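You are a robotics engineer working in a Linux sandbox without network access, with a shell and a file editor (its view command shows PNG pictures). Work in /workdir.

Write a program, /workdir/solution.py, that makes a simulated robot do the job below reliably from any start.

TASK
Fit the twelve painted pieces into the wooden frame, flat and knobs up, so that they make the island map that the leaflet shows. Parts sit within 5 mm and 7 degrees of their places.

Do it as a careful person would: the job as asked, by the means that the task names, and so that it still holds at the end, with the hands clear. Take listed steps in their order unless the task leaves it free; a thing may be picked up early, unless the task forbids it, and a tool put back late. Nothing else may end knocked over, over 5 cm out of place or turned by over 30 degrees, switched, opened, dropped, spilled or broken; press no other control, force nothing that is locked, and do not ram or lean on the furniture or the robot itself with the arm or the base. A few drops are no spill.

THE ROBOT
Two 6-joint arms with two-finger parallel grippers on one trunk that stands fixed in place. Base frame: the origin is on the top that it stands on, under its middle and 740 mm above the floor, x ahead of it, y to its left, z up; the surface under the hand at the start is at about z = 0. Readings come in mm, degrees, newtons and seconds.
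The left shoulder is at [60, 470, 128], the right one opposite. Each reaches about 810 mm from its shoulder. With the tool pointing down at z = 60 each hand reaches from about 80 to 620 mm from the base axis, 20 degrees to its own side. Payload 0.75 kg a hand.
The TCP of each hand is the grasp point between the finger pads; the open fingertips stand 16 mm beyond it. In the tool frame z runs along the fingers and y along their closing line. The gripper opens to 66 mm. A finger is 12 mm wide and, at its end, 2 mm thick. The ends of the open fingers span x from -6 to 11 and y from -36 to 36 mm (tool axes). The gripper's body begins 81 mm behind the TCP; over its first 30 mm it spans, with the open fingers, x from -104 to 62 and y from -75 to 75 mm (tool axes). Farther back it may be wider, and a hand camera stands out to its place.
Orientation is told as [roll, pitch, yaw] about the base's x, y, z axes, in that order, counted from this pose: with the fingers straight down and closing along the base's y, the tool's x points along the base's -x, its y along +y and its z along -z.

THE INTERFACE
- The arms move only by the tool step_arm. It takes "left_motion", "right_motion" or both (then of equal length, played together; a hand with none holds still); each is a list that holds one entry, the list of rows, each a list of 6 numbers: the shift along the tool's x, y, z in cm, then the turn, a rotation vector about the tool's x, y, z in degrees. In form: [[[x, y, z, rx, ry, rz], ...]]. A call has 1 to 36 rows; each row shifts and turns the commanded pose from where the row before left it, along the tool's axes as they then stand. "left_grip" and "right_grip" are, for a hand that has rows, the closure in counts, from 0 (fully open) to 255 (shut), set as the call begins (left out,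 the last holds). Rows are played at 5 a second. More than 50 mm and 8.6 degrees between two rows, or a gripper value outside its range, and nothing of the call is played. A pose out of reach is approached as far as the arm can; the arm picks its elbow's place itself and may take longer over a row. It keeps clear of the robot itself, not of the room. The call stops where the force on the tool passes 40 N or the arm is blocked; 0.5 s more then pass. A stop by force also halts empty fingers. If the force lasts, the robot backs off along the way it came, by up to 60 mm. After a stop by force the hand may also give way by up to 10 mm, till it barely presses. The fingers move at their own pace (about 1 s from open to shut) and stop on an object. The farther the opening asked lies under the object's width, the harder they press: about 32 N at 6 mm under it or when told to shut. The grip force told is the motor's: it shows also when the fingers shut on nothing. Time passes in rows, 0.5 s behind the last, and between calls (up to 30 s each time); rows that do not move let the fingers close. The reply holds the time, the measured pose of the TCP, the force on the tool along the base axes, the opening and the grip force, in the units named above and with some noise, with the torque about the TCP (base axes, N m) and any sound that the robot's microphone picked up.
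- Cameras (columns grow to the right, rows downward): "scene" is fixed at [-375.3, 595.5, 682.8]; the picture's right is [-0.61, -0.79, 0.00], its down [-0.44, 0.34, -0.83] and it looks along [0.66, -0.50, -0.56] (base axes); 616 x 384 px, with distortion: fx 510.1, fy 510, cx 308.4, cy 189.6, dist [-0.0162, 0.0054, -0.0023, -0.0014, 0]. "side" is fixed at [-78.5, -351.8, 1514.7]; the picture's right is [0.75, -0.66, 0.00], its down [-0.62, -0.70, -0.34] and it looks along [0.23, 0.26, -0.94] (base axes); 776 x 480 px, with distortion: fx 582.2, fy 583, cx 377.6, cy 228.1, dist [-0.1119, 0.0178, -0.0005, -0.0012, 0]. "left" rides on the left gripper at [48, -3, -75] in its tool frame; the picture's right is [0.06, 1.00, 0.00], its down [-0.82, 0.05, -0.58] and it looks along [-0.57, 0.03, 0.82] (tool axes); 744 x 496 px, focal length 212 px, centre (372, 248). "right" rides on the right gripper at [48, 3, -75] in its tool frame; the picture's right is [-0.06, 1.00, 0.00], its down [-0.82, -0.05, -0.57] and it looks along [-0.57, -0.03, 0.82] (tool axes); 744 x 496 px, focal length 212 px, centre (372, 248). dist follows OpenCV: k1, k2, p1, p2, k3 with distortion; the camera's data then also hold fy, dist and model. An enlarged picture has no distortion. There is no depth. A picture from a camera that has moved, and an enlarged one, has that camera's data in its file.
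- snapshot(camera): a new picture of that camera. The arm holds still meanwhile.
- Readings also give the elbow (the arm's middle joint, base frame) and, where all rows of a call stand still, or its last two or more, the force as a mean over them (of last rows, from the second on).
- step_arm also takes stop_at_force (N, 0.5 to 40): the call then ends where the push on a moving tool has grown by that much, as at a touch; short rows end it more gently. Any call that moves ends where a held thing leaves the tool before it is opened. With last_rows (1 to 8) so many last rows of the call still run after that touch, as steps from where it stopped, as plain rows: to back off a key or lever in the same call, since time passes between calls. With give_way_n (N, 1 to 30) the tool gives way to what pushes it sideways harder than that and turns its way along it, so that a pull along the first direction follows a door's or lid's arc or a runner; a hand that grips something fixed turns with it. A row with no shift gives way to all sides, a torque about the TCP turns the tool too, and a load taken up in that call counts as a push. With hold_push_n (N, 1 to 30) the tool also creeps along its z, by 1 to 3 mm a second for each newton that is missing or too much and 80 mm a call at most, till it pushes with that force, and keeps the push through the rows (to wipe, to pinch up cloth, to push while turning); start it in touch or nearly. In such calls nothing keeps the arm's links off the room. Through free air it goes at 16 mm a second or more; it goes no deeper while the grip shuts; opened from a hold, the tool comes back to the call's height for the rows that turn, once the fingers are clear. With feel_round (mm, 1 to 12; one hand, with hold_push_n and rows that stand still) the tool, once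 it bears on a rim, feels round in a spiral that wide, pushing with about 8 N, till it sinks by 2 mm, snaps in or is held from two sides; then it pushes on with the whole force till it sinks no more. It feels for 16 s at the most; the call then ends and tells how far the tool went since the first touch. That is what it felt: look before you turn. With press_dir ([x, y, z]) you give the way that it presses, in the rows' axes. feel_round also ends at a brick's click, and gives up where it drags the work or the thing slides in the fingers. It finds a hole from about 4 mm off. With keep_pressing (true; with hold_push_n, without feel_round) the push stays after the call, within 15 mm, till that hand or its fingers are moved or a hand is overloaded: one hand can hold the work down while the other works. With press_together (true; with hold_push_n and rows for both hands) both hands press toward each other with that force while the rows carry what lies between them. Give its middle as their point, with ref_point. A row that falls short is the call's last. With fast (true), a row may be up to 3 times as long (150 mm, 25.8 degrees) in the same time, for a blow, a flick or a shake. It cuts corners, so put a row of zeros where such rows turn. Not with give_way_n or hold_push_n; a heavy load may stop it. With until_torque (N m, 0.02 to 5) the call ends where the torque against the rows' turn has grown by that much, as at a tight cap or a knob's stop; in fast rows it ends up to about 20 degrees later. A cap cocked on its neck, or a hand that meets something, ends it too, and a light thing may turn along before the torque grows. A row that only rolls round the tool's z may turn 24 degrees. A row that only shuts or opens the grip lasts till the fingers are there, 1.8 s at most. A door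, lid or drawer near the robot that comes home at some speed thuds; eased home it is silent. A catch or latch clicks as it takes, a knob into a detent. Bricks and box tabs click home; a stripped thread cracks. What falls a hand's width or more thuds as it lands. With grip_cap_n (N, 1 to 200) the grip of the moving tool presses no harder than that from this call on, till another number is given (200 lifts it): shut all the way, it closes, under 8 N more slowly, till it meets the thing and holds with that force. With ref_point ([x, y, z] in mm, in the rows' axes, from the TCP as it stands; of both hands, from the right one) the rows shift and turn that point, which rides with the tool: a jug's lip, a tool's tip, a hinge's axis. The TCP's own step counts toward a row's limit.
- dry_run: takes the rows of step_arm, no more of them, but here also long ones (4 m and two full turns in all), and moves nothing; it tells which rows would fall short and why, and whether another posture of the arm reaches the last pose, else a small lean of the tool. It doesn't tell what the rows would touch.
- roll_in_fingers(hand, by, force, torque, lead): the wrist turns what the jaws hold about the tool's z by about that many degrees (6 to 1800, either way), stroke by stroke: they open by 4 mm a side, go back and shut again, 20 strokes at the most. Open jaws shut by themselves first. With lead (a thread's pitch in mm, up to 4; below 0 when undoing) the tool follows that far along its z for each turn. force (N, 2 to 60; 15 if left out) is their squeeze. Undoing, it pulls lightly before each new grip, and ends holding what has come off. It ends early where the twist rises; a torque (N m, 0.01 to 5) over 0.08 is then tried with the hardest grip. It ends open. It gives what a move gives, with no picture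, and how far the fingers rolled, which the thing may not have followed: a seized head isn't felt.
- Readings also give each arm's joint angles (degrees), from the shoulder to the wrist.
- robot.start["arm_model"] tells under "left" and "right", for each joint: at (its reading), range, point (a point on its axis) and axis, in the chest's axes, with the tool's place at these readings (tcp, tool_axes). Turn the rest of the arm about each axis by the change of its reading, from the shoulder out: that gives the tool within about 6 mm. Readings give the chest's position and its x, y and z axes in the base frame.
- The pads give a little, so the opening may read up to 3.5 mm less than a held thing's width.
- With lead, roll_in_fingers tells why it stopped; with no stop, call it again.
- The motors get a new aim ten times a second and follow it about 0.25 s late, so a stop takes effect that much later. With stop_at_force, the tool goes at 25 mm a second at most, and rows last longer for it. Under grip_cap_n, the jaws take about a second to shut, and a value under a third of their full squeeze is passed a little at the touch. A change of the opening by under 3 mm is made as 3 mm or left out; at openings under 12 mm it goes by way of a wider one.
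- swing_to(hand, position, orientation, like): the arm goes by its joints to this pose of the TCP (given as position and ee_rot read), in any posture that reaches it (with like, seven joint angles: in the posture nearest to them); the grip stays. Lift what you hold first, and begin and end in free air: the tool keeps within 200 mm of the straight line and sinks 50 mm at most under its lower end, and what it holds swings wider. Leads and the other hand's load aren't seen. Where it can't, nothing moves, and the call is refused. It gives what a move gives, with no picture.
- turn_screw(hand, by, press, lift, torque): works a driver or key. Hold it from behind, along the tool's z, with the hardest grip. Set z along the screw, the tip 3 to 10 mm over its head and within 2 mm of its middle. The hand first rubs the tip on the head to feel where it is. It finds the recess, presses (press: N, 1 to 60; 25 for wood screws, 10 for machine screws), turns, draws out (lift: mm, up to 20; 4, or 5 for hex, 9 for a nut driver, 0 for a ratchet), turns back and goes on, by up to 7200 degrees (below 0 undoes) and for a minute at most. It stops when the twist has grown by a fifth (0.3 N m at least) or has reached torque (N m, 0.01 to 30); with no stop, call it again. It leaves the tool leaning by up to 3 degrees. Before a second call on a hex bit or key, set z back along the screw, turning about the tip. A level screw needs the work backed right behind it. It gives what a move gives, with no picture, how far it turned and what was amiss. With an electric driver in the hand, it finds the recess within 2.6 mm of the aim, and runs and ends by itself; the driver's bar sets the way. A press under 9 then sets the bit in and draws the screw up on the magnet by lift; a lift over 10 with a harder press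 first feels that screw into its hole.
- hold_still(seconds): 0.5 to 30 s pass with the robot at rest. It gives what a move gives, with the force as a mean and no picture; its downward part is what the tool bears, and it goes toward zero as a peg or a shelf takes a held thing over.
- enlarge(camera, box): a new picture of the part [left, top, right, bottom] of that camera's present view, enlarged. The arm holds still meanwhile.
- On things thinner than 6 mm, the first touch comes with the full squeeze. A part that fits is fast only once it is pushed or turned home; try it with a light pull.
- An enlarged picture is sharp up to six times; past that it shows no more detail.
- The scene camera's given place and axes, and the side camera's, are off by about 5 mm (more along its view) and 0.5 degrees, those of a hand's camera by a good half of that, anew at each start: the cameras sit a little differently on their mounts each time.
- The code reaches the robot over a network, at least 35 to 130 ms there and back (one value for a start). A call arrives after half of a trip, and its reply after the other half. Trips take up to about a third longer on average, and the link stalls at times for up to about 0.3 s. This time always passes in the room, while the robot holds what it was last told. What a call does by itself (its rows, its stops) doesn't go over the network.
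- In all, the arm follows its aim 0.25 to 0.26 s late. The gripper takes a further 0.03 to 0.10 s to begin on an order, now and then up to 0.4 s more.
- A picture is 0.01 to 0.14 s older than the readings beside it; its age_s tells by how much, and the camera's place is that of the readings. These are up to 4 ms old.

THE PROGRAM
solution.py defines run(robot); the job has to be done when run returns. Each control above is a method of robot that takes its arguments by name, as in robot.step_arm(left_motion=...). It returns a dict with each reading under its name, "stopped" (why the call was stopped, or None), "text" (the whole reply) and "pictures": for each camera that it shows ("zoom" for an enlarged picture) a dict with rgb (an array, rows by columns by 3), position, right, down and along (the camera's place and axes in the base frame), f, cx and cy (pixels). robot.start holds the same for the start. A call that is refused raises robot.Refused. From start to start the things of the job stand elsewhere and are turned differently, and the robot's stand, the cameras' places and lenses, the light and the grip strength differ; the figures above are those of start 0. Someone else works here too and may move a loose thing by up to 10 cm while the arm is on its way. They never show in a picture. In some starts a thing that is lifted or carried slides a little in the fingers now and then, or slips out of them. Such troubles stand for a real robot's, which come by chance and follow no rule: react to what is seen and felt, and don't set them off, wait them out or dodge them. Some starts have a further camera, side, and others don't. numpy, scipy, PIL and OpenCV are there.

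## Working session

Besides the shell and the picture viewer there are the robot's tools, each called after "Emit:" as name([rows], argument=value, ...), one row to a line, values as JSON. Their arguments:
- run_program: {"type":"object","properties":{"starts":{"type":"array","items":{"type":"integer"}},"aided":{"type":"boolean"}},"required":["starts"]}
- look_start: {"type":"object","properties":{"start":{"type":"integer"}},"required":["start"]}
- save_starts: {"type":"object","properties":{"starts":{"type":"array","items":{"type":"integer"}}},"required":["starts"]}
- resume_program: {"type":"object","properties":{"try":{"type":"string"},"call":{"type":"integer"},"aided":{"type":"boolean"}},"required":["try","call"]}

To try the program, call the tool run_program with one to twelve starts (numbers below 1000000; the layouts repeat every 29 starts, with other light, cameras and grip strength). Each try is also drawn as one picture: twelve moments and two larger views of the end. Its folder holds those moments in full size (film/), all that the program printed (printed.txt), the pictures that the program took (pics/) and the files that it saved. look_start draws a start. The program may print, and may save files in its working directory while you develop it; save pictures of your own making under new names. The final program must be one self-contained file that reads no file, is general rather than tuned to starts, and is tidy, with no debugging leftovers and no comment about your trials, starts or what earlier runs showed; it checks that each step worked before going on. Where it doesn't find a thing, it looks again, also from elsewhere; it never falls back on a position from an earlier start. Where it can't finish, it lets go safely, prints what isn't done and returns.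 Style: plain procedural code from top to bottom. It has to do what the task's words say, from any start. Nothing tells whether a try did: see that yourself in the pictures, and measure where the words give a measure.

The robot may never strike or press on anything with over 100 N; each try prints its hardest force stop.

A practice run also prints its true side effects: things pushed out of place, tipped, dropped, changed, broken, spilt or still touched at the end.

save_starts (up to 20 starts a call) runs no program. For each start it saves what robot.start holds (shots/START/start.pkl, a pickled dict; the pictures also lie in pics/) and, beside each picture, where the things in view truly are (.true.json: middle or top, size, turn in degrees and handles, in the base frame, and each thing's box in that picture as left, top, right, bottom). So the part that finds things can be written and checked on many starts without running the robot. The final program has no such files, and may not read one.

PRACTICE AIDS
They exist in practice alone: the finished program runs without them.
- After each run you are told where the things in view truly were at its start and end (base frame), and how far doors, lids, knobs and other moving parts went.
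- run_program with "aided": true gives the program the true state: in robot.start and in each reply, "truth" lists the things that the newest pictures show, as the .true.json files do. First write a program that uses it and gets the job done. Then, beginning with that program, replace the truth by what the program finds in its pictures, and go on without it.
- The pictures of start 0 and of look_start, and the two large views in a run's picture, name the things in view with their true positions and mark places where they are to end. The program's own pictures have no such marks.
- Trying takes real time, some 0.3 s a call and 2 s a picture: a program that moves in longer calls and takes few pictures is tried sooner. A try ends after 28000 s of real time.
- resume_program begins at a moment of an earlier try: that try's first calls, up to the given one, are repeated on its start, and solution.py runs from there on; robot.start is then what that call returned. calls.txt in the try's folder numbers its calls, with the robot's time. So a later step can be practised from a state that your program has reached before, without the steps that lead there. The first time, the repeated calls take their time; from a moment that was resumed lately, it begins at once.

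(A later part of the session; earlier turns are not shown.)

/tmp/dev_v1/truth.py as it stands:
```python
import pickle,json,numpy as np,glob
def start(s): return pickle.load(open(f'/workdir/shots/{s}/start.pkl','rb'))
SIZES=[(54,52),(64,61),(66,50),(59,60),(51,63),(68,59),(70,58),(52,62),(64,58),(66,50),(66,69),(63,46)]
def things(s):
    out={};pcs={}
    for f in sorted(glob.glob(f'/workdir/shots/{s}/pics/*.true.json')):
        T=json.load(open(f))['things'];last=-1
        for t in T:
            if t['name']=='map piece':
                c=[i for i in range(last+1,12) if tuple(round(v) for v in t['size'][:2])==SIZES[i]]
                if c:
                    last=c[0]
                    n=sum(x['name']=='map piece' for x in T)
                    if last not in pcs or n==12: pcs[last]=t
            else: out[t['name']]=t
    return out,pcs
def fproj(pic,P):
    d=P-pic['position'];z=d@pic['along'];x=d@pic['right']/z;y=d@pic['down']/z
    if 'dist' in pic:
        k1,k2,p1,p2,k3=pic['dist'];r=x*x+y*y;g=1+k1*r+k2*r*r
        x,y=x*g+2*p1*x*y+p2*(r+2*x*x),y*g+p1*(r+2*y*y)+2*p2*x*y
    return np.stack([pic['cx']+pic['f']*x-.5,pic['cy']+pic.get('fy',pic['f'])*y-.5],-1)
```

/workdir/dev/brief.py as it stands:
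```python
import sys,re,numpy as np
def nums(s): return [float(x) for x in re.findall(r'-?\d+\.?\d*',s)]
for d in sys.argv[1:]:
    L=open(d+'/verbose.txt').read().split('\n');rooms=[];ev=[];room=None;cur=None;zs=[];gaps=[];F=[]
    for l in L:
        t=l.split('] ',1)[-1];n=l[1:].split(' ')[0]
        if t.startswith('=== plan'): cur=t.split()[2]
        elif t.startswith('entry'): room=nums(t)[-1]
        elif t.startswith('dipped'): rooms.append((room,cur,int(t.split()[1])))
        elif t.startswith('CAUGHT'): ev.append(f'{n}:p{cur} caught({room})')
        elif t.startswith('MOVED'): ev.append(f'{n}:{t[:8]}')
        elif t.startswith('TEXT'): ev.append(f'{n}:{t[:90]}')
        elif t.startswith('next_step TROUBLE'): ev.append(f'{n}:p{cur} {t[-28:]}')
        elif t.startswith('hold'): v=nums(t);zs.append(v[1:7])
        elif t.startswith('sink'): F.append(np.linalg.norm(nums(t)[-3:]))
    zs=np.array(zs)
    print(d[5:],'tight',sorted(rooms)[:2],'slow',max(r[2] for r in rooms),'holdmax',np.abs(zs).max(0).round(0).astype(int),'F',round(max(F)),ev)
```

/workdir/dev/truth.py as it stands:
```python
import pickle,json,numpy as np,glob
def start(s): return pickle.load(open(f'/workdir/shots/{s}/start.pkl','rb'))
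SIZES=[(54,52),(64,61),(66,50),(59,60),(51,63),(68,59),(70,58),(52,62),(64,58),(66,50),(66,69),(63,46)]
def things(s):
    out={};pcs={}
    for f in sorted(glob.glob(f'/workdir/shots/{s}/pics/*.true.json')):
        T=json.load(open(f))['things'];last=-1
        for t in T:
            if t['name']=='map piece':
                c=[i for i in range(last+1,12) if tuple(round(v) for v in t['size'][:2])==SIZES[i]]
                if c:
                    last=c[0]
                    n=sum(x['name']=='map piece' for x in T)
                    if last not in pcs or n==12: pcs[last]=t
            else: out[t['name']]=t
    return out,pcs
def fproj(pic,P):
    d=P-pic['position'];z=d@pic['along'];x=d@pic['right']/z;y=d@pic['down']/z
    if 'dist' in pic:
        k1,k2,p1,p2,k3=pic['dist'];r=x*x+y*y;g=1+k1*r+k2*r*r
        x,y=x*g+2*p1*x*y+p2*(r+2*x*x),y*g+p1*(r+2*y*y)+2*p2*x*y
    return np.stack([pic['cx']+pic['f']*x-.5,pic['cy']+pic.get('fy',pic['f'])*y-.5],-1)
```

Emit:
run_program(starts=[53,54,55,56,57,29,31,32,33,50,51,52])

```text
start 53: the program ran to its end; ended at 486 s after 527 calls; force stops 0; side effects: none; picture: runs/022_start53/film.png
truly, at the start (base frame, mm): map piece middle [402.0, -208.0, 14.0], turned -124.0 degrees; map piece middle [282.0, 333.0, 14.0], turned 111.0 degrees; map piece middle [189.0, -467.0, 14.0], turned 76.0 degrees; map piece middle [392.0, 203.0, 14.0], turned -16.0 degrees; map piece middle [515.0, -297.0, 14.0], turned -32.0 degrees; map piece middle [266.0, 477.0, 14.0], turned 170.0 degrees; map piece middle [213.0, 188.0, 14.0], turned 82.0 degrees; map piece middle [487.0, -415.0, 14.0], turned -48.0 degrees; map piece middle [149.0, -135.0, 14.0], turned -89.0 degrees; map piece middle [561.0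, 332.0, 14.0], turned -121.0 degrees; map piece middle [411.0, 313.0, 14.0], turned -111.0 degrees; map piece middle [236.0, -240.0, 14.0], turned 173.0 degrees; puzzle frame middle [357.0, -10.0, 12.0], turned -90.0 degrees; map puzzle leaflet middle [604.0, 25.0, 133.0], turned -90.0 degrees
truly, at the end (base frame, mm): map piece middle [413.0, 71.0, 30.0], turned -90.0 degrees; map piece middle [407.0, 22.0, 30.0], turned -90.0 degrees; map piece middle [189.0, -467.0, 14.0], turned 76.0 degrees; map piece middle [392.0, 203.0, 14.0], turned -16.0 degrees; map piece middle [515.0, -297.0, 14.0], turned -32.0 degrees; map piece middle [266.0, 477.0, 14.0], turned 170.0 degrees; map piece middle [213.0, 188.0, 14.0], turned 82.0 degrees; map piece middle [487.0, -415.0, 14.0], turned -48.0 degrees; map piece middle [149.0, -135.0, 14.0], turned -89.0 degrees; map piece middle [561.0, 332.0, 14.0], turned -121.0 degrees; map piece middle [411.0, 313.0, 14.0], turned -111.0 degrees; map piece middle [236.0, -240.0, 14.0], turned 173.0 degrees; model tree middle [337.0, 788.0, 22.0], turned -90.0 degrees; model tree middle [277.0, 788.0, 22.0], turned -90.0 degrees; model tree middle [397.0, 788.0, 22.0], turned -90.0 degrees; model tree middle [457.0, 788.0, 22.0], turned -90.0 degrees
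Trouble: neither hand gets piece 3 of row 1 to its place
Trouble: neither hand gets piece 3 of row 1 to its place
Trouble: neither hand gets piece 3 of row 1 to its place
Trouble: neither hand gets piece 3 of row 1 to its place
Trouble: neither hand gets piece 3 of row 1 to its place
Trouble: neither hand gets piece 3 of row 1 to its place
Trouble: neither hand gets piece 3 of row 1 to its place
Trouble: neither hand gets piece 3 of row 1 to its place
Trouble: neither hand gets piece 3 of row 1 to its place
Trouble: neither hand gets piece 3 of row 1 to its place
Trouble: neither hand gets piece 3 of row 1 to its place
Trouble: neither hand gets piece 3 of row 1 to its place
Trouble: neither hand gets piece 3 of row 1 to its place
Trouble: neither hand gets piece 3 of row 1 to its place
Trouble: neither hand gets piece 3 of row 1 to its place
Trouble: neither hand gets piece 3 of row 1 to its place
Trouble: neither hand gets piece 3 of row 1 to its place
Trouble: neither hand gets piece 3 of row 1 to its place
Trouble: neither hand gets piece 3 of row 1 to its place
Trouble: neither hand gets piece 3 of row 1 to its place
Not fitted: piece 3 of row 1, piece 4 of row 1, piece 1 of row 2, piece 2 of row 2, piece 3 of row 2, piece 4 of row 2, piece 1 of row 3, piece 2 of row 3, piece 4 of row 3, piece 3 of row 3

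start 54: the program ran to its end; ended at 830 s after 949 calls; force stops 0; side effects: none; picture: runs/022_start54/film.png
truly, at the start (base frame, mm): map piece middle [200.0, -306.0, 14.0], turned 12.0 degrees; map piece middle [119.0, 312.0, 14.0], turned 47.0 degrees; map piece middle [300.0, -528.0, 14.0], turned 17.0 degrees; map piece middle [399.0, 145.0, 14.0], turned 10.0 degrees; map piece middle [291.0, -375.0, 14.0], turned 41.0 degrees; map piece middle [258.0, 392.0, 14.0], turned 31.0 degrees; map piece middle [332.0, 255.0, 14.0], turned -57.0 degrees; map piece middle [431.0, -469.0, 14.0], turned -55.0 degrees; map piece middle [457.0, -351.0, 14.0], turned -88.0 degrees; map piece middle [441.0, 392.0, 14.0], turned -6.0 degrees; map piece middle [482.0, 239.0, 14.0], turned 85.0 degrees; map piece middle [360.0, -280.0, 14.0], turned -69.0 degrees; puzzle frame middle [307.0, -60.0, 12.0], turned -90.0 degrees; map puzzle leaflet middle [566.0, -76.0, 133.0], turned -89.0 degrees
truly, at the end (base frame, mm): map piece middle [363.0, 23.0, 30.0], turned -90.0 degrees; map piece middle [358.0, -25.0, 30.0], turned -90.0 degrees; map piece middle [365.0, -76.0, 30.0], turned -90.0 degrees; map piece middle [359.0, -137.0, 30.0], turned -90.0 degrees; map piece middle [307.0, 25.0, 30.0], turned -90.0 degrees; map piece middle [302.0, -30.0, 30.0], turned -90.0 degrees; map piece middle [324.0, -90.0, 30.0], turned -90.0 degrees; map piece middle [303.0, -140.0, 30.0], turned -90.0 degrees; map piece middle [256.0, 18.0, 30.0], turned -90.0 degrees; map piece middle [251.0, -42.0, 30.0], turned -90.0 degrees; map piece middle [262.0, -88.0, 30.0], turned -90.0 degrees; map piece middle [252.0, -135.0, 30.0], turned -90.0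 degrees; model tree middle [287.0, 738.0, 22.0], turned -90.0 degrees; model tree middle [347.0, 738.0, 22.0], turned -90.0 degrees; model tree middle [407.0, 738.0, 22.0], turned -90.0 degrees; castle tower middle [317.0, 800.0, 21.0], turned -90.0 degrees
All twelve pieces lie in place.

start 55: the program ran to its end; ended at 466 s after 497 calls; force stops 0; side effects: none; picture: runs/022_start55/film.png
truly, at the start (base frame, mm): map piece middle [238.0, -477.0, 14.0], turned -176.0 degrees; map piece middle [100.0, 343.0, 14.0], turned -60.0 degrees; map piece middle [21.0, -274.0, 14.0], turned -72.0 degrees; map piece middle [193.0, 157.0, 14.0], turned -4.0 degrees; map piece middle [378.0, -368.0, 14.0], turned -54.0 degrees; map piece middle [245.0, 342.0, 14.0], turned 158.0 degrees; map piece middle [231.0, 240.0, 14.0], turned 1.0 degrees; map piece middle [388.0, -504.0, 14.0], turned -6.0 degrees; map piece middle [165.0, -335.0, 14.0], turned -67.0 degrees; map piece middle [406.0, 378.0, 14.0], turned -6.0 degrees; map piece middle [64.0, 230.0, 14.0], turned -156.0 degrees; map piece middle [260.0, -289.0, 14.0], turned 155.0 degrees; map puzzle leaflet middle [430.0, 24.0, 133.0], turned -88.0 degrees; puzzle frame middle [207.0, -60.0, 12.0], turned -90.0 degrees
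truly, at the end (base frame, mm): map piece middle [262.0, 19.0, 30.0], turned -90.0 degrees; map piece middle [100.0, 343.0, 14.0], turned -60.0 degrees; map piece middle [21.0, -274.0, 14.0], turned -72.0 degrees; map piece middle [193.0, 157.0, 14.0], turned -4.0 degrees; map piece middle [378.0, -368.0, 14.0], turned -54.0 degrees; map piece middle [245.0, 342.0, 14.0], turned 158.0 degrees; map piece middle [231.0, 240.0, 14.0], turned 1.0 degrees; map piece middle [388.0, -504.0, 14.0], turned -6.0 degrees; map piece middle [165.0, -335.0, 14.0], turned -67.0 degrees; map piece middle [406.0, 378.0, 14.0], turned -6.0 degrees; map piece middle [64.0, 230.0, 14.0], turned -156.0 degrees; map piece middle [260.0, -289.0, 14.0], turned 155.0 degrees; model tree middle [307.0, 738.0, 22.0], turned -90.0 degrees; model tree middle [247.0, 738.0, 22.0], turned -90.0 degrees; model tree middle [187.0, 738.0, 22.0], turned -90.0 degrees; model tree middle [127.0, 738.0, 22.0], turned -90.0 degrees
Trouble: neither hand gets piece 2 of row 1 to its place
Trouble: neither hand gets piece 2 of row 1 to its place
Trouble: neither hand gets piece 2 of row 1 to its place
Trouble: neither hand gets piece 2 of row 1 to its place
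Trouble: neither hand gets piece 2 of row 1 to its place
Trouble: neither hand gets piece 2 of row 1 to its place
Trouble: neither hand gets piece 2 of row 1 to its place
Trouble: neither hand gets piece 2 of row 1 to its place
Trouble: neither hand gets piece 2 of row 1 to its place
Trouble: neither hand gets piece 2 of row 1 to its place
Trouble: neither hand gets piece 2 of row 1 to its place
Trouble: neither hand gets piece 2 of row 1 to its place
Trouble: neither hand gets piece 2 of row 1 to its place
Trouble: neither hand gets piece 2 of row 1 to its place
Trouble: neither hand gets piece 2 of row 1 to its place
Trouble: neither hand gets piece 2 of row 1 to its place
Trouble: neither hand gets piece 2 of row 1 to its place
Trouble: neither hand gets piece 2 of row 1 to its place
Trouble: neither hand gets piece 2 of row 1 to its place
Trouble: neither hand gets piece 2 of row 1 to its place
Not fitted: piece 2 of row 1, piece 3 of row 1, piece 4 of row 1, piece 1 of row 2, piece 2 of row 2, piece 3 of row 2, piece 4 of row 2, piece 1 of row 3, piece 2 of row 3, piece 4 of row 3, piece 3 of row 3

start 56: the program ran to its end; ended at 880 s after 920 calls; force stops 0; side effects: none; picture: runs/022_start56/film.png
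truly, at the start (base frame, mm): map piece middle [269.0, -415.0, 14.0], turned 155.0 degrees; map piece middle [233.0, 326.0, 14.0], turned -95.0 degrees; map piece middle [363.0, -312.0, 14.0], turned -125.0 degrees; map piece middle [575.0, 353.0, 14.0], turned 42.0 degrees; map piece middle [566.0, -364.0, 14.0], turned -38.0 degrees; map piece middle [127.0, 326.0, 14.0], turned -169.0 degrees; map piece middle [195.0, 147.0, 14.0], turned 10.0 degrees; map piece middle [511.0, -472.0, 14.0], turned -140.0 degrees; map piece middle [115.0, -7.0, 14.0], turned 2.0 degrees; map piece middle [468.0, 409.0, 14.0], turned 104.0 degrees; map piece middle [361.0, 169.0, 14.0], turned 37.0 degrees; map piece middle [220.0, -332.0, 14.0], turned 85.0 degrees; puzzle frame middle [307.0, -60.0, 12.0], turned -90.0 degrees; map puzzle leaflet middle [576.0, -60.0, 133.0], turned -90.0 degrees
truly, at the end (base frame, mm): map piece middle [363.0, 22.0, 30.0], turned -90.0 degrees; map piece middle [358.0, -27.0, 30.0], turned -90.0 degrees; map piece middle [364.0, -78.0, 30.0], turned -90.0 degrees; map piece middle [358.0, -137.0, 30.0], turned -90.0 degrees; map piece middle [308.0, 23.0, 30.0], turned -90.0 degrees; map piece middle [301.0, -32.0, 30.0], turned -91.0 degrees; map piece middle [323.0, -92.0, 30.0], turned -91.0 degrees; map piece middle [302.0, -141.0, 30.0], turned -90.0 degrees; map piece middle [256.0, 17.0, 30.0], turned -90.0 degrees; map piece middle [251.0, -43.0, 30.0], turned -90.0 degrees; map piece middle [261.0, -88.0, 30.0], turned -90.0 degrees; map piece middle [249.0, -136.0, 30.0], turned -90.0 degrees; model tree middle [287.0, 738.0, 22.0], turned -90.0 degrees; model tree middle [347.0, 738.0, 22.0], turned -90.0 degrees; model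 tree middle [227.0, 738.0, 22.0], turned -90.0 degrees; model tree middle [407.0, 738.0, 22.0], turned -90.0 degrees
All twelve pieces lie in place.

start 57: the program ran to its end; ended at 797 s after 915 calls; force stops 0; side effects: none; picture: runs/022_start57/film.png
truly, at the start (base frame, mm): map piece middle [288.0, -215.0, 14.0], turned 63.0 degrees; map piece middle [234.0, 360.0, 14.0], turned 69.0 degrees; map piece middle [36.0, -327.0, 14.0], turned -87.0 degrees; map piece middle [295.0, 226.0, 14.0], turned -5.0 degrees; map piece middle [509.0, -296.0, 14.0], turned 23.0 degrees; map piece middle [400.0, 417.0, 14.0], turned -57.0 degrees; map piece middle [160.0, 191.0, 14.0], turned -126.0 degrees; map piece middle [252.0, -474.0, 14.0], turned 6.0 degrees; map piece middle [286.0, -375.0, 14.0], turned -59.0 degrees; map piece middle [333.0, 530.0, 14.0], turned -180.0 degrees; map piece middle [439.0, 309.0, 14.0], turned 50.0 degrees; map piece middle [403.0, -387.0, 14.0], turned 44.0 degrees; model tree middle [357.0, 788.0, 22.0], turned -90.0 degrees; model tree middle [297.0, 788.0, 22.0], turned -90.0 degrees; model tree middle [237.0, 788.0, 22.0], turned -90.0 degrees; model tree middle [177.0, 788.0, 22.0], turned -90.0 degrees
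truly, at the end (base frame, mm): map piece middle [313.0, 71.0, 30.0], turned -90.0 degrees; map piece middle [308.0, 22.0, 30.0], turned -90.0 degrees; map piece middle [314.0, -29.0, 30.0], turned -90.0 degrees; map piece middle [308.0, -88.0, 30.0], turned -90.0 degrees; map piece middle [257.0, 73.0, 30.0], turned -90.0 degrees; map piece middle [251.0, 16.0, 30.0], turned -90.0 degrees; map piece middle [273.0, -43.0, 30.0], turned -90.0 degrees; map piece middle [251.0, -92.0, 30.0], turned -90.0 degrees; map piece middle [205.0, 66.0, 30.0], turned -90.0 degrees; map piece middle [201.0, 5.0, 30.0], turned -90.0 degrees; map piece middle [211.0, -41.0, 30.0], turned -90.0 degrees; map piece middle [199.0, -87.0, 30.0], turned -90.0 degrees; model tree middle [297.0, 788.0, 22.0], turned -90.0 degrees; model tree middle [357.0, 788.0, 22.0], turned -90.0 degrees; model tree middle [237.0, 788.0, 22.0], turned -90.0 degrees; model tree middle [177.0, 788.0, 22.0], turned -90.0 degrees
All twelve pieces lie in place.

start 29: the program ran to its end; ended at 896 s after 1032 calls; force stops 0; side effects: none; picture: runs/022_start29/film.png
truly, at the start (base frame, mm): map piece middle [378.0, -249.0, 14.0], turned 56.0 degrees; map piece middle [213.0, 127.0, 14.0], turned -134.0 degrees; map piece middle [212.0, -441.0, 14.0], turned -15.0 degrees; map piece middle [389.0, 131.0, 14.0], turned 35.0 degrees; map piece middle [374.0, -400.0, 14.0], turned -146.0 degrees; map piece middle [200.0, 339.0, 14.0], turned 96.0 degrees; map piece middle [505.0, 339.0, 14.0], turned 92.0 degrees; map piece middle [391.0, -522.0, 14.0], turned -152.0 degrees; map piece middle [126.0, -212.0, 14.0], turned 90.0 degrees; map piece middle [153.0, 248.0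, 14.0], turned -76.0 degrees; map piece middle [398.0, 288.0, 14.0], turned -24.0 degrees; map piece middle [170.0, -320.0, 14.0], turned -142.0 degrees; puzzle frame middle [307.0, -60.0, 12.0], turned -90.0 degrees; map puzzle leaflet middle [564.0, -55.0, 133.0], turned -94.0 degrees
truly, at the end (base frame, mm): map piece middle [364.0, 22.0, 30.0], turned -90.0 degrees; map piece middle [358.0, -26.0, 30.0], turned -90.0 degrees; map piece middle [365.0, -77.0, 30.0], turned -90.0 degrees; map piece middle [359.0, -137.0, 30.0], turned -90.0 degrees; map piece middle [308.0, 24.0, 30.0], turned -90.0 degrees; map piece middle [302.0, -31.0, 30.0], turned -90.0 degrees; map piece middle [324.0, -91.0, 30.0], turned -90.0 degrees; map piece middle [302.0, -141.0, 30.0], turned -90.0 degrees; map piece middle [257.0, 18.0, 30.0], turned -90.0 degrees; map piece middle [252.0, -43.0, 30.0], turned -90.0 degrees; map piece middle [261.0, -89.0, 30.0], turned -90.0 degrees; map piece middle [250.0, -136.0, 30.0], turned -90.0 degrees; model tree middle [287.0, 738.0, 22.0], turned -90.0 degrees; model tree middle [347.0, 738.0, 22.0], turned -90.0 degrees; model tree middle [227.0, 738.0, 22.0], turned -90.0 degrees; model tree middle [407.0, 738.0, 22.0], turned -90.0 degrees
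All twelve pieces lie in place.

start 31: the program ran to its end; ended at 929 s after 1062 calls; force stops 0; side effects: none; picture: runs/022_start31/film.png
truly, at the start (base frame, mm): map piece middle [411.0, -218.0, 14.0], turned -87.0 degrees; map piece middle [336.0, 299.0, 14.0], turned 146.0 degrees; map piece middle [390.0, -402.0, 14.0], turned -154.0 degrees; map piece middle [382.0, 202.0, 14.0], turned -8.0 degrees; map piece middle [232.0, -498.0, 14.0], turned 124.0 degrees; map piece middle [433.0, 500.0, 14.0], turned -42.0 degrees; map piece middle [153.0, 142.0, 14.0], turned 100.0 degrees; map piece middle [254.0, -285.0, 14.0], turned 0.0 degrees; map piece middle [84.0, -166.0, 14.0], turned -91.0 degrees; map piece middle [308.0, 411.0, 14.0], turned 144.0 degrees; map piece middle [485.0, 303.0, 14.0], turned -92.0 degrees; map piece middle [449.0, -506.0, 14.0], turned 107.0 degrees; puzzle frame middle [307.0, -10.0, 12.0], turned -90.0 degrees; map puzzle leaflet middle [579.0, -42.0, 133.0], turned -89.0 degrees
truly, at the end (base frame, mm): map piece middle [363.0, 71.0, 30.0], turned -90.0 degrees; map piece middle [358.0, 22.0, 30.0], turned -90.0 degrees; map piece middle [365.0, -29.0, 30.0], turned -90.0 degrees; map piece middle [359.0, -87.0, 30.0], turned -90.0 degrees; map piece middle [308.0, 73.0, 30.0], turned -90.0 degrees; map piece middle [302.0, 16.0, 30.0], turned -90.0 degrees; map piece middle [324.0, -43.0, 30.0], turned -90.0 degrees; map piece middle [303.0, -92.0, 30.0], turned -90.0 degrees; map piece middle [256.0, 66.0, 30.0], turned -90.0 degrees; map piece middle [251.0, 4.0, 30.0], turned -90.0 degrees; map piece middle [262.0, -42.0, 30.0], turned -90.0 degrees; map piece middle [250.0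, -87.0, 30.0], turned -90.0 degrees; model tree middle [287.0, 788.0, 22.0], turned -90.0 degrees; model tree middle [347.0, 788.0, 22.0], turned -90.0 degrees; model tree middle [227.0, 788.0, 22.0], turned -90.0 degrees; model tree middle [407.0, 788.0, 22.0], turned -90.0 degrees
Trouble: piece 4 of row 1 is not held by its knob
All twelve pieces lie in place.

start 32: the program ran to its end; ended at 848 s after 973 calls; force stops 0; side effects: none; picture: runs/022_start32/film.png
truly, at the start (base frame, mm): map piece middle [366.0, -344.0, 14.0], turned 84.0 degrees; map piece middle [271.0, 204.0, 14.0], turned -118.0 degrees; map piece middle [248.0, -319.0, 14.0], turned -133.0 degrees; map piece middle [424.0, 126.0, 14.0], turned -105.0 degrees; map piece middle [495.0, -369.0, 14.0], turned 16.0 degrees; map piece middle [183.0, 344.0, 14.0], turned -32.0 degrees; map piece middle [162.0, -10.0, 14.0], turned -2.0 degrees; map piece middle [474.0, -502.0, 14.0], turned 165.0 degrees; map piece middle [406.0, -242.0, 14.0], turned 77.0 degrees; map piece middle [523.0, 408.0, 14.0], turned -91.0 degrees; map piece middle [417.0, 262.0, 14.0], turned -41.0 degrees; map piece middle [350.0, -534.0, 14.0], turned 91.0 degrees; puzzle frame middle [357.0, -60.0, 12.0], turned -90.0 degrees; map puzzle leaflet middle [584.0, -50.0, 133.0], turned -90.0 degrees
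truly, at the end (base frame, mm): map piece middle [413.0, 21.0, 30.0], turned -90.0 degrees; map piece middle [408.0, -28.0, 30.0], turned -90.0 degrees; map piece middle [414.0, -79.0, 30.0], turned -90.0 degrees; map piece middle [408.0, -138.0, 30.0], turned -90.0 degrees; map piece middle [358.0, 23.0, 30.0], turned -90.0 degrees; map piece middle [351.0, -33.0, 30.0], turned -90.0 degrees; map piece middle [373.0, -92.0, 30.0], turned -90.0 degrees; map piece middle [352.0, -141.0, 30.0], turned -90.0 degrees; map piece middle [305.0, 15.0, 30.0], turned -90.0 degrees; map piece middle [301.0, -44.0, 30.0], turned -90.0 degrees; map piece middle [311.0, -89.0, 30.0], turned -90.0 degrees; map piece middle [299.0, -137.0, 30.0], turned -90.0 degrees; model tree middle [277.0, 738.0, 22.0], turned -90.0 degrees; model tree middle [337.0, 738.0, 22.0], turned -90.0 degrees; model tree middle [397.0, 738.0, 22.0], turned -90.0 degrees; model tree middle [457.0, 738.0, 22.0], turned -90.0 degrees
Trouble: piece 2 of row 2 is not held by its knob
All twelve pieces lie in place.

start 33: the program ran to its end; ended at 940 s after 1028 calls; force stops 0; side effects: none; picture: runs/022_start33/film.png
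truly, at the start (base frame, mm): map piece middle [513.0, -474.0, 14.0], turned -130.0 degrees; map piece middle [163.0, 310.0, 14.0], turned -173.0 degrees; map piece middle [237.0, -474.0, 14.0], turned 44.0 degrees; map piece middle [441.0, 240.0, 14.0], turned -160.0 degrees; map piece middle [80.0, -195.0, 14.0], turned 71.0 degrees; map piece middle [254.0, 474.0, 14.0], turned -166.0 degrees; map piece middle [211.0, 200.0, 14.0], turned -17.0 degrees; map piece middle [457.0, -289.0, 14.0], turned -102.0 degrees; map piece middle [176.0, -147.0, 14.0], turned 7.0 degrees; map piece middle [628.0, 344.0, 14.0], turned 178.0 degrees; map piece middle [363.0, 423.0, 14.0], turned -149.0 degrees; map piece middle [313.0, -223.0, 14.0], turned 176.0 degrees; puzzle frame middle [357.0, -10.0, 12.0], turned -90.0 degrees; map puzzle leaflet middle [623.0, 4.0, 133.0], turned -92.0 degrees
truly, at the end (base frame, mm): map piece middle [413.0, 69.0, 30.0], turned -90.0 degrees; map piece middle [408.0, 21.0, 30.0], turned -90.0 degrees; map piece middle [414.0, -31.0, 30.0], turned -90.0 degrees; map piece middle [408.0, -89.0, 30.0], turned -90.0 degrees; map piece middle [357.0, 71.0, 30.0], turned -90.0 degrees; map piece middle [351.0, 16.0, 30.0], turned -90.0 degrees; map piece middle [372.0, -43.0, 30.0], turned -90.0 degrees; map piece middle [352.0, -92.0, 30.0], turned -90.0 degrees; map piece middle [305.0, 66.0, 30.0], turned -90.0 degrees; map piece middle [301.0, 5.0, 30.0], turned -90.0 degrees; map piece middle [311.0, -40.0, 30.0], turned -90.0 degrees; map piece middle [299.0, -87.0, 30.0], turned -90.0 degrees; model tree middle [337.0, 788.0, 22.0], turned -90.0 degrees; model tree middle [277.0, 788.0, 22.0], turned -90.0 degrees; model tree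 middle [397.0, 788.0, 22.0], turned -90.0 degrees; model tree middle [457.0, 788.0, 22.0], turned -90.0 degrees
All twelve pieces lie in place.

start 50: the program ran to its end; ended at 847 s after 980 calls; force stops 0; side effects: none; picture: runs/022_start50/film.png
truly, at the start (base frame, mm): map piece middle [386.0, -338.0, 14.0], turned -75.0 degrees; map piece middle [222.0, 273.0, 14.0], turned -44.0 degrees; map piece middle [555.0, -337.0, 14.0], turned 114.0 degrees; map piece middle [453.0, 200.0, 14.0], turned 98.0 degrees; map piece middle [216.0, -356.0, 14.0], turned 94.0 degrees; map piece middle [246.0, 421.0, 14.0], turned -169.0 degrees; map piece middle [580.0, 221.0, 14.0], turned -100.0 degrees; map piece middle [361.0, -215.0, 14.0], turned 94.0 degrees; map piece middle [257.0, -229.0, 14.0], turned 36.0 degrees; map piece middle [487.0, 439.0, 14.0], turned -97.0 degrees; map piece middle [365.0, 251.0, 14.0], turned 175.0 degrees; map piece middle [191.0, 97.0, 14.0], turned 111.0 degrees; puzzle frame middle [357.0, -10.0, 12.0], turned -90.0 degrees; map puzzle leaflet middle [629.0, -49.0, 133.0], turned -88.0 degrees
truly, at the end (base frame, mm): map piece middle [413.0, 71.0, 30.0], turned -90.0 degrees; map piece middle [408.0, 23.0, 30.0], turned -90.0 degrees; map piece middle [414.0, -29.0, 30.0], turned -90.0 degrees; map piece middle [409.0, -88.0, 30.0], turned -90.0 degrees; map piece middle [358.0, 73.0, 30.0], turned -90.0 degrees; map piece middle [351.0, 18.0, 30.0], turned -90.0 degrees; map piece middle [373.0, -43.0, 30.0], turned -90.0 degrees; map piece middle [352.0, -90.0, 30.0], turned -90.0 degrees; map piece middle [305.0, 66.0, 30.0], turned -90.0 degrees; map piece middle [301.0, 5.0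, 30.0], turned -90.0 degrees; map piece middle [311.0, -41.0, 30.0], turned -90.0 degrees; map piece middle [300.0, -87.0, 30.0], turned -90.0 degrees; model tree middle [277.0, 788.0, 22.0], turned -90.0 degrees; model tree middle [337.0, 788.0, 22.0], turned -90.0 degrees; model tree middle [397.0, 788.0, 22.0], turned -90.0 degrees; model tree middle [457.0, 788.0, 22.0], turned -90.0 degrees
All twelve pieces lie in place.

start 51: the program ran to its end; ended at 928 s after 1073 calls; force stops 0; side effects: none; picture: runs/022_start51/film.png
truly, at the start (base frame, mm): map piece middle [381.0, -205.0, 14.0], turned -141.0 degrees; map piece middle [256.0, 233.0, 14.0], turned 177.0 degrees; map piece middle [266.0, -244.0, 14.0], turned 95.0 degrees; map piece middle [410.0, 210.0, 14.0], turned 35.0 degrees; map piece middle [582.0, -300.0, 14.0], turned 4.0 degrees; map piece middle [159.0, 309.0, 14.0], turned -113.0 degrees; map piece middle [103.0, 39.0, 14.0], turned 56.0 degrees; map piece middle [185.0, -384.0, 14.0], turned -25.0 degrees; map piece middle [160.0, -148.0, 14.0], turned -151.0 degrees; map piece middle [526.0, 340.0, 14.0], turned -23.0 degrees; map piece middle [406.0, 325.0, 14.0], turned -106.0 degrees; map piece middle [325.0, -457.0, 14.0], turned 112.0 degrees; puzzle frame middle [357.0, -10.0, 12.0], turned -90.0 degrees; map puzzle leaflet middle [612.0, -5.0, 133.0], turned -92.0 degrees
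truly, at the end (base frame, mm): map piece middle [413.0, 71.0, 30.0], turned -90.0 degrees; map piece middle [408.0, 23.0, 30.0], turned -90.0 degrees; map piece middle [414.0, -28.0, 30.0], turned -90.0 degrees; map piece middle [408.0, -85.0, 30.0], turned -90.0 degrees; map piece middle [358.0, 73.0, 30.0], turned -90.0 degrees; map piece middle [350.0, 18.0, 30.0], turned -90.0 degrees; map piece middle [372.0, -42.0, 30.0], turned -90.0 degrees; map piece middle [352.0, -90.0, 30.0], turned -91.0 degrees; map piece middle [306.0, 66.0, 30.0], turned -90.0 degrees; map piece middle [301.0, 5.0, 30.0], turned -90.0 degrees; map piece middle [310.0, -41.0, 30.0], turned -90.0 degrees; map piece middle [299.0, -86.0, 30.0], turned -90.0 degrees; model tree middle [337.0, 788.0, 22.0], turned -90.0 degrees; model tree middle [277.0, 788.0, 22.0], turned -90.0 degrees; model tree middle [397.0, 788.0, 22.0], turned -90.0 degrees; model tree middle [457.0, 788.0, 22.0], turned -90.0 degrees
Trouble: piece 4 of row 2 does not lie flat at its place
All twelve pieces lie in place.

start 52: the program ran to its end; ended at 926 s after 1006 calls; force stops 0; side effects: none; picture: runs/022_start52/film.png
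truly, at the start (base frame, mm): map piece middle [330.0, -199.0, 14.0], turned -13.0 degrees; map piece middle [359.0, 185.0, 14.0], turned -99.0 degrees; map piece middle [315.0, -353.0, 14.0], turned -131.0 degrees; map piece middle [463.0, 173.0, 14.0], turned 159.0 degrees; map piece middle [602.0, -421.0, 14.0], turned -53.0 degrees; map piece middle [464.0, 307.0, 14.0], turned -49.0 degrees; map piece middle [286.0, 326.0, 14.0], turned 27.0 degrees; map piece middle [415.0, -488.0, 14.0], turned 121.0 degrees; map piece middle [468.0, -352.0, 14.0], turned 106.0 degrees; map piece middle [466.0, 439.0, 14.0], turned -144.0 degrees; map piece middle [119.0, 17.0, 14.0], turned -156.0 degrees; map piece middle [183.0, -160.0, 14.0], turned 84.0 degrees; puzzle frame middle [357.0, -10.0, 12.0], turned -90.0 degrees; map puzzle leaflet middle [619.0, -34.0, 133.0], turned -91.0 degrees
truly, at the end (base frame, mm): map piece middle [413.0, 71.0, 30.0], turned -90.0 degrees; map piece middle [408.0, 21.0, 30.0], turned -90.0 degrees; map piece middle [414.0, -30.0, 30.0], turned -90.0 degrees; map piece middle [408.0, -89.0, 30.0], turned -90.0 degrees; map piece middle [358.0, 72.0, 30.0], turned -90.0 degrees; map piece middle [351.0, 17.0, 30.0], turned -90.0 degrees; map piece middle [373.0, -44.0, 30.0], turned -90.0 degrees; map piece middle [352.0, -92.0, 30.0], turned -90.0 degrees; map piece middle [306.0, 66.0, 30.0], turned -90.0 degrees; map piece middle [301.0, 5.0, 30.0], turned -90.0 degrees; map piece middle [311.0, -40.0, 30.0], turned -90.0 degrees; map piece middle [299.0, -87.0, 30.0], turned -90.0 degrees; model tree middle [337.0, 788.0, 22.0], turned -90.0 degrees; model tree middle [277.0, 788.0, 22.0], turned -90.0 degrees; model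 tree middle [397.0, 788.0, 22.0], turned -90.0 degrees; model tree middle [457.0, 788.0, 22.0], turned -90.0 degrees
Trouble: piece 2 of row 1 is not held by its knob
Trouble: piece 4 of row 3 does not lie flat at its place
All twelve pieces lie in place.
```

```bash
cd /workdir && python3 dev/brief.py runs/022* | cut -c1-420; for s in 53 55; do echo == $s; grep -n "DRY\|plan\|calibrated\|leaflet" runs/022_start$s/verbose.txt | head -24 | cut -c1-260; done
```

```text
022_start29 tight [(0.54, '10', 24), (0.92, '8', 21)] slow 60 holdmax [3 0 4 1 7 3] F 11 []
022_start31 tight [(0.5, '10', 109), (0.95, '6', 31)] slow 109 holdmax [3 0 4 1 1 9] F 8 ['351:p3 ow 1 is not held by its knob']
022_start32 tight [(0.24, '10', 25), (0.36, '8', 28)] slow 28 holdmax [2 0 2 1 2 1] F 9 ['489:p5 ow 2 is not held by its knob']
022_start33 tight [(0.92, '8', 24), (1.14, '10', 19)] slow 80 holdmax [3 1 3 1 9 4] F 11 []
022_start50 tight [(0.32, '10', 25), (0.92, '8', 37)] slow 37 holdmax [3 0 3 1 2 2] F 12 []
022_start51 tight [(0.15, '8', 20), (0.52, '10', 60)] slow 60 holdmax [6 2 3 2 3 4] F 15 ['534:MOVED 6 ', '721:p7 es not lie flat at its place']
022_start52 tight [(0.81, '10', 20), (1.12, '6', 15)] slow 20 holdmax [1 0 2 1 3 2] F 11 ['238:p1 ow 1 is not held by its knob', '847:p11 es not lie flat at its place']
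022_start53 tight [(2.52, '0', 19), (2.52, '1', 13)] slow 19 holdmax [1 0 2 1 1 4] F 11 ['278:p1 iece 3 of row 1 to its place', '291:p1 iece 3 of row 1 to its place', '304:p1 iece 3 of row 1 to its place', '317:p1 iece 3 of row 1 to its place', '330:p1 iece 3 of row 1 to its place', '343:p1 iece 3 of row 1 to its place', '356:p1 iece 3 of row 1 to its place', '369:p1 iece 3 of row 1 to its place', '382:p1 iece 3 of r
022_start54 tight [(0.52, '10', 18), (0.99, '8', 35)] slow 35 holdmax [2 0 2 2 2 1] F 14 []
022_start55 tight [(2.52, '0', 13), (2.52, '0', 15)] slow 15 holdmax [2 0 2 1 0 0] F 13 ['208:p0 iece 2 of row 1 to its place', '225:p0 iece 2 of row 1 to its place', '240:p0 iece 2 of row 1 to its place', '255:p0 iece 2 of row 1 to its place', '270:p0 iece 2 of row 1 to its place', '285:p0 iece 2 of row 1 to its place', '300:p0 iece 2 of row 1 to its place', '315:p0 iece 2 of row 1 to its place', '330:p0 iece 2 of r
022_start56 tight [(0.72, '8', 15), (0.97, '10', 24)] slow 24 holdmax [2 0 2 1 2 1] F 10 ['805:MOVED 10']
022_start57 tight [(1.12, '10', 13), (1.32, '8', 15)] slow 26 holdmax [2 0 2 1 1 2] F 8 []
== 53
9:[43 33s] calibrated left [[ 0.   -0.02 -0.1   0.38  1.29 -1.64 -0.    0.   -1.57  0.61 -0.51  1.78 -0.25 -0.25 -0.02]
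26:[82 67s] calibrated right [[ 0.24 -0.03 -0.12  0.38  1.3  -1.65 -0.   -0.34 -1.54  0.61 -0.51  1.8  -0.25 -0.25 -0.02]
35:[86 76s] leaflet [600.33  25.4    0.   -89.83   0.  ]
92:[142 223s] === plan 0 right (168, 0) bend 0 [ 150.  -20.    0. -120.    0.]
104:[173 240s] === plan 0 left (72, 12) bend 67 None
145:[230 274s] === plan 1 left (180, -12) bend 54 None
181:[278 305s] plan TROUBLE neither hand gets piece 3 of row 1 to its place
194:[291 316s] plan TROUBLE neither hand gets piece 3 of row 1 to its place
207:[304 326s] plan TROUBLE neither hand gets piece 3 of row 1 to its place
220:[317 336s] plan TROUBLE neither hand gets piece 3 of row 1 to its place
233:[330 346s] plan TROUBLE neither hand gets piece 3 of row 1 to its place
246:[343 355s] plan TROUBLE neither hand gets piece 3 of row 1 to its place
259:[356 365s] plan TROUBLE neither hand gets piece 3 of row 1 to its place
272:[369 374s] plan TROUBLE neither hand gets piece 3 of row 1 to its place
285:[382 383s] plan TROUBLE neither hand gets piece 3 of row 1 to its place
298:[395 393s] plan TROUBLE neither hand gets piece 3 of row 1 to its place
311:[408 404s] plan TROUBLE neither hand gets piece 3 of row 1 to its place
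324:[421 413s] plan TROUBLE neither hand gets piece 3 of row 1 to its place
337:[434 423s] plan TROUBLE neither hand gets piece 3 of row 1 to its place
350:[447 431s] plan TROUBLE neither hand gets piece 3 of row 1 to its place
363:[460 440s] plan TROUBLE neither hand gets piece 3 of row 1 to its place
376:[473 449s] plan TROUBLE neither hand gets piece 3 of row 1 to its place
389:[486 458s] plan TROUBLE neither hand gets piece 3 of row 1 to its place
402:[499 467s] plan TROUBLE neither hand gets piece 3 of row 1 to its place
== 55
9:[43 35s] calibrated left [[-0.   -0.09 -0.55  0.37  1.6  -0.44 -0.   -0.   -0.96  0.1   1.54 -2.03 -0.25  0.36  0.07]
26:[82 72s] calibrated right [[-0.06 -0.04 -0.46  0.37  1.57 -0.41 -0.01  2.52 -0.97  0.1   1.53 -2.07 -0.26  0.36  0.07]
35:[86 84s] leaflet [421.54  26.61   0.   -88.02   0.  ]
83:[139 214s] === plan 0 right (144, 0) bend 50 None
139:[208 257s] plan TROUBLE neither hand gets piece 2 of row 1 to its place
150:[225 271s] plan TROUBLE neither hand gets piece 2 of row 1 to its place
161:[240 281s] plan TROUBLE neither hand gets piece 2 of row 1 to its place
172:[255 291s] plan TROUBLE neither hand gets piece 2 of row 1 to its place
183:[270 302s] plan TROUBLE neither hand gets piece 2 of row 1 to its place
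194:[285 312s] plan TROUBLE neither hand gets piece 2 of row 1 to its place
205:[300 323s] plan TROUBLE neither hand gets piece 2 of row 1 to its place
216:[315 334s] plan TROUBLE neither hand gets piece 2 of row 1 to its place
227:[330 345s] plan TROUBLE neither hand gets piece 2 of row 1 to its place
238:[345 355s] plan TROUBLE neither hand gets piece 2 of row 1 to its place
249:[360 367s] plan TROUBLE neither hand gets piece 2 of row 1 to its place
260:[375 377s] plan TROUBLE neither hand gets piece 2 of row 1 to its place
271:[390 387s] plan TROUBLE neither hand gets piece 2 of row 1 to its place
282:[405 399s] plan TROUBLE neither hand gets piece 2 of row 1 to its place
293:[420 409s] plan TROUBLE neither hand gets piece 2 of row 1 to its place
304:[435 419s] plan TROUBLE neither hand gets piece 2 of row 1 to its place
315:[450 429s] plan TROUBLE neither hand gets piece 2 of row 1 to its place
326:[465 440s] plan TROUBLE neither hand gets piece 2 of row 1 to its place
337:[480 451s] plan TROUBLE neither hand gets piece 2 of row 1 to its place
348:[495 461s] plan TROUBLE neither hand gets piece 2 of row 1 to its place
```

```bash
cd /workdir && cat dev/plans.py dev/replay.py
```

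```text
import sys,time,pickle;sys.path.insert(0,'/workdir/dev')
from replay import *
import truth
m=load('/workdir/dev/clean.py');globals().update({k:v for k,v in vars(m).items() if not k.startswith('_') and k not in('run',)})
def gr(g): return round(float(np.degrees(np.arctan2(-g[1, 0], -g[0, 0])))), round(float(np.degrees(np.arcsin(-g[2, 0]))))
def job_for(s):
    job=begin(SimpleNamespace(start=truth.start(s)));o,p=truth.things(s)
    f=o['puzzle frame'];job.frame=planar(*f['centre'][:2],f['yaw']);l=o['map puzzle leaflet']
    job.leaflet=planar(*l['centre'][:2],l['yaw'])@shift(y=-96.5);job.wall=job.frame[0,3]+WALL_BEHIND_FRAME
    for q in job.pieces:
        if q.index in p:
            t=p[q.index];q.pose=planar(*t['centre'][:2],t['yaw'])@shift(*-(q.outline.max(0)+q.outline.min(0))/2)
    return job
if __name__=='__main__':
  for s in map(int,sys.argv[1:]):
    job=job_for(s);out=[];t0=time.time()
    for q in job.pieces:
        if q.pose is None: out.append('?');q.seat=home_of(q);continue
        txt=str(q.index)
        for k in range(4):
            mv=next(moves_for(job,q),None)
            if mv is None: txt+=' NONE';break
            c,arm,g,spot=mv;txt+=arm.side[0].upper()+(f'{gr(g)[1]}' if gr(g)[1] else '')+(f'({c:.0f})' if c>14 else '')
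            if spot is None: break
            q.pose=spot;txt+='>'
        q.pose=None;q.seat=home_of(q);out.append(txt)
    print(s,job.frame[:2,3].round().astype(int),' '.join(out),f'{time.time()-t0:.0f}s',flush=True)
import sys,pickle,glob,cv2,numpy as np,importlib.util,os,re
class Refused(Exception): pass
class End(BaseException): pass
class Replay:
    Refused=Refused
    def __init__(s,d,stop=None):
        s.d=d;s.calls=pickle.load(open(d+'/calls.pkl','rb'));s.n=0;s.stop=stop or len(s.calls)-1
        files=sorted(glob.glob(d+'/pics/*.png'),key=lambda f:int(os.path.basename(f).split('_')[0]))
        groups={}
        for f in files: groups.setdefault(int(os.path.basename(f).split('_')[0]),{})[os.path.basename(f)[:-4].split('_',1)[1]]=f
        order=[n for n,c in enumerate(s.calls) if isinstance(c[2],dict) and c[2]['pictures']]
        s.files=dict(zip(order,[groups[k] for k in sorted(groups)]));s.start=s.load(0)
    def load(s,n):
        r=dict(s.calls[n][2]);r['pictures']={k:dict(p,rgb=cv2.imread(s.files[n][k])[...,::-1].copy()) for k,p in r['pictures'].items()};return r
    def __getattr__(s,name):
        def call(**kw):
            s.n+=1
            if s.n>s.stop or s.calls[s.n][0]!=name: raise End(f'{s.n} {name}')
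            if isinstance(s.calls[s.n][2],str): raise Refused(s.calls[s.n][2])
            return s.load(s.n)
        return call
def load(path='/workdir/solution.py'):
    sp=importlib.util.spec_from_file_location('sol',path);m=importlib.util.module_from_spec(sp);sp.loader.exec_module(m);return m
def replay(d,stop=None,m=None):
    m=m or load()
    try: m.run(Replay(d,stop))
    except End as e: print('replay ended',e)
    return m
if __name__=='__main__':
    m=replay(sys.argv[1],int(sys.argv[2]) if len(sys.argv)>2 else None);print('\n'.join(m._VERB))
```

```bash
cd /workdir && python3 dev/plans.py 24 26; for s in 53 55; do echo == $s; sed -n '/^\[[0-9]* [0-9]*s\] 0 /,+12p' runs/022_start$s/verbose.txt | head -13| cut -c1-200; done; sed -n 176,194p runs/022_start53/verbose.txt | cut -c1-200; sed -n 270,280p runs/022_start53/calls.txt | cut -c1-200
```

```text
24 [357 -10] 0R>L12 1L-12 2 NONE 3L>R12 4R12>L 5L-12 6L>R12 7R 8L12 9L-12 11R 10L12 14s
26 [207 -60] 0R 1L-24(14)>R 2R 3R24 4R12 5L-12 6L24 7R 8R 9L12 11R 10L12 6s
== 53
[139 211s] 0 [ 401.17 -204.88   -0.29] -123.63
[139 211s] 1 [280.61 336.15  -0.03] 110.97
[139 211s] 2 [ 188.51 -465.8     0.09] 75.92
[139 211s] 3 [389.92 203.94   0.13] -16.15
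[139 211s] 4 [ 512.45 -294.82   -0.8 ] -32.25
[139 211s] 5 [262.66 477.8   -0.25] 169.87
[139 211s] 6 [211.6  190.14   0.2 ] 81.94
[139 211s] 7 [ 485.13 -412.83   -0.56] -48.21
[139 211s] 8 [ 148.16 -132.64    0.71] -89.36
[139 211s] 9 [557.25 333.86   0.2 ] -121.25
[139 211s] 11 [ 237.   -237.75   -0.1 ] 172.77
[139 211s] 10 [407.93 313.96   0.24] -110.84
[142 223s] === plan 0 right (168, 0) bend 0 [ 150.  -20.    0. -120.    0.]
== 55
[136 210s] 0 [ 234.17 -472.03   -0.54] -175.92
[136 210s] 1 [ 96.02 345.84   0.31] -59.91
[136 210s] 2 [  17.89 -269.83   -0.08] -71.45
[136 210s] 3 [188.08 161.07   0.45] -3.85
[136 210s] 4 [ 376.44 -365.79   -0.13] -54.17
[136 210s] 5 [239.25 347.38   0.59] 157.97
[136 210s] 6 [226.   245.09   0.25] 1.11
[136 210s] 7 [ 387.99 -500.76    0.33] -5.27
[136 210s] 8 [ 161.43 -330.42   -0.12] -66.37
[136 210s] 9 [404.   380.87   1.11] -6.5
[136 210s] 11 [ 256.89 -286.68   -0.42] 155.23
[136 210s] 10 [ 59.65 231.95   0.03] -156.22
[139 214s] === plan 0 right (144, 0) bend 50 None
[272 301s] sink 1 0.59 [-4.0, 4.9, 1.8]
[278 305s] tray [356.15  -7.34  -0.29 -89.76   0.08]
[278 305s]   fit_piece 1 (array([404.78,  25.75,  16.05, -90.24,   0.4 ]), 579, 1.0)
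[278 305s] lies_home 1 True [-0.81  0.34  0.42 -0.47  0.46] packed [-1.2  0.9]
[278 305s] seats [(0, [-0.0, 0.8, -0.1]), (1, [-0.8, 0.3, -0.4])]
[278 305s] plan TROUBLE neither hand gets piece 3 of row 1 to its place
[278 305s] next_step TROUBLE neither hand gets piece 3 of row 1 to its place
[278 305s] ATTEMPT FAILED
[283 310s] match_frame 0.78 [357.  -6.   0. -90.   0.]
[283 310s] sight_frame (array([355.77,  -8.68,  -0.28, -89.86,   0.11]), 1379, 0.87) [0.19 0.1  0.34 0.23 0.11 0.07]
[288 314s] tray [355.93  -8.41   0.01 -89.84   0.13]
[288 314s]   fit_piece 0 (array([412.55,  74.83,  16.53, -90.02,   0.07]), 258, 0.95)
[288 314s] lies_home 0 True [-0.39  0.44  0.73 -0.18  0.1 ] packed [-0.9  0.9]
[288 314s] seats [(0, [-0.4, 0.6, -0.2]), (1, [-1.3, 0.3, -0.4])]
[291 315s] tray [356.22  -8.47   0.1  -89.83   0.07]
[291 315s]   fit_piece 1 (array([404.8 ,  25.11,  16.18, -90.24,   0.26]), 575, 0.99)
[291 315s] lies_home 1 True [-1.35  0.28  0.11 -0.41  0.26] packed [-1.2  0.9]
[291 315s] seats [(0, [-0.5, 0.7, -0.1]), (1, [-1.4, 0.3, -0.4])]
[291 316s] plan TROUBLE neither hand gets piece 3 of row 1 to its place
270 261.6 s step_arm
271 262.3 s step_arm
272 263.2 s step_arm
273 264.4 s step_arm
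274 265.3 s step_arm
275 266.5 s step_arm
276 267.2 s step_arm
277 267.3 s snapshot
278 267.3 s enlarge
279 268.2 s dry_run
280 274.8 s step_arm
```

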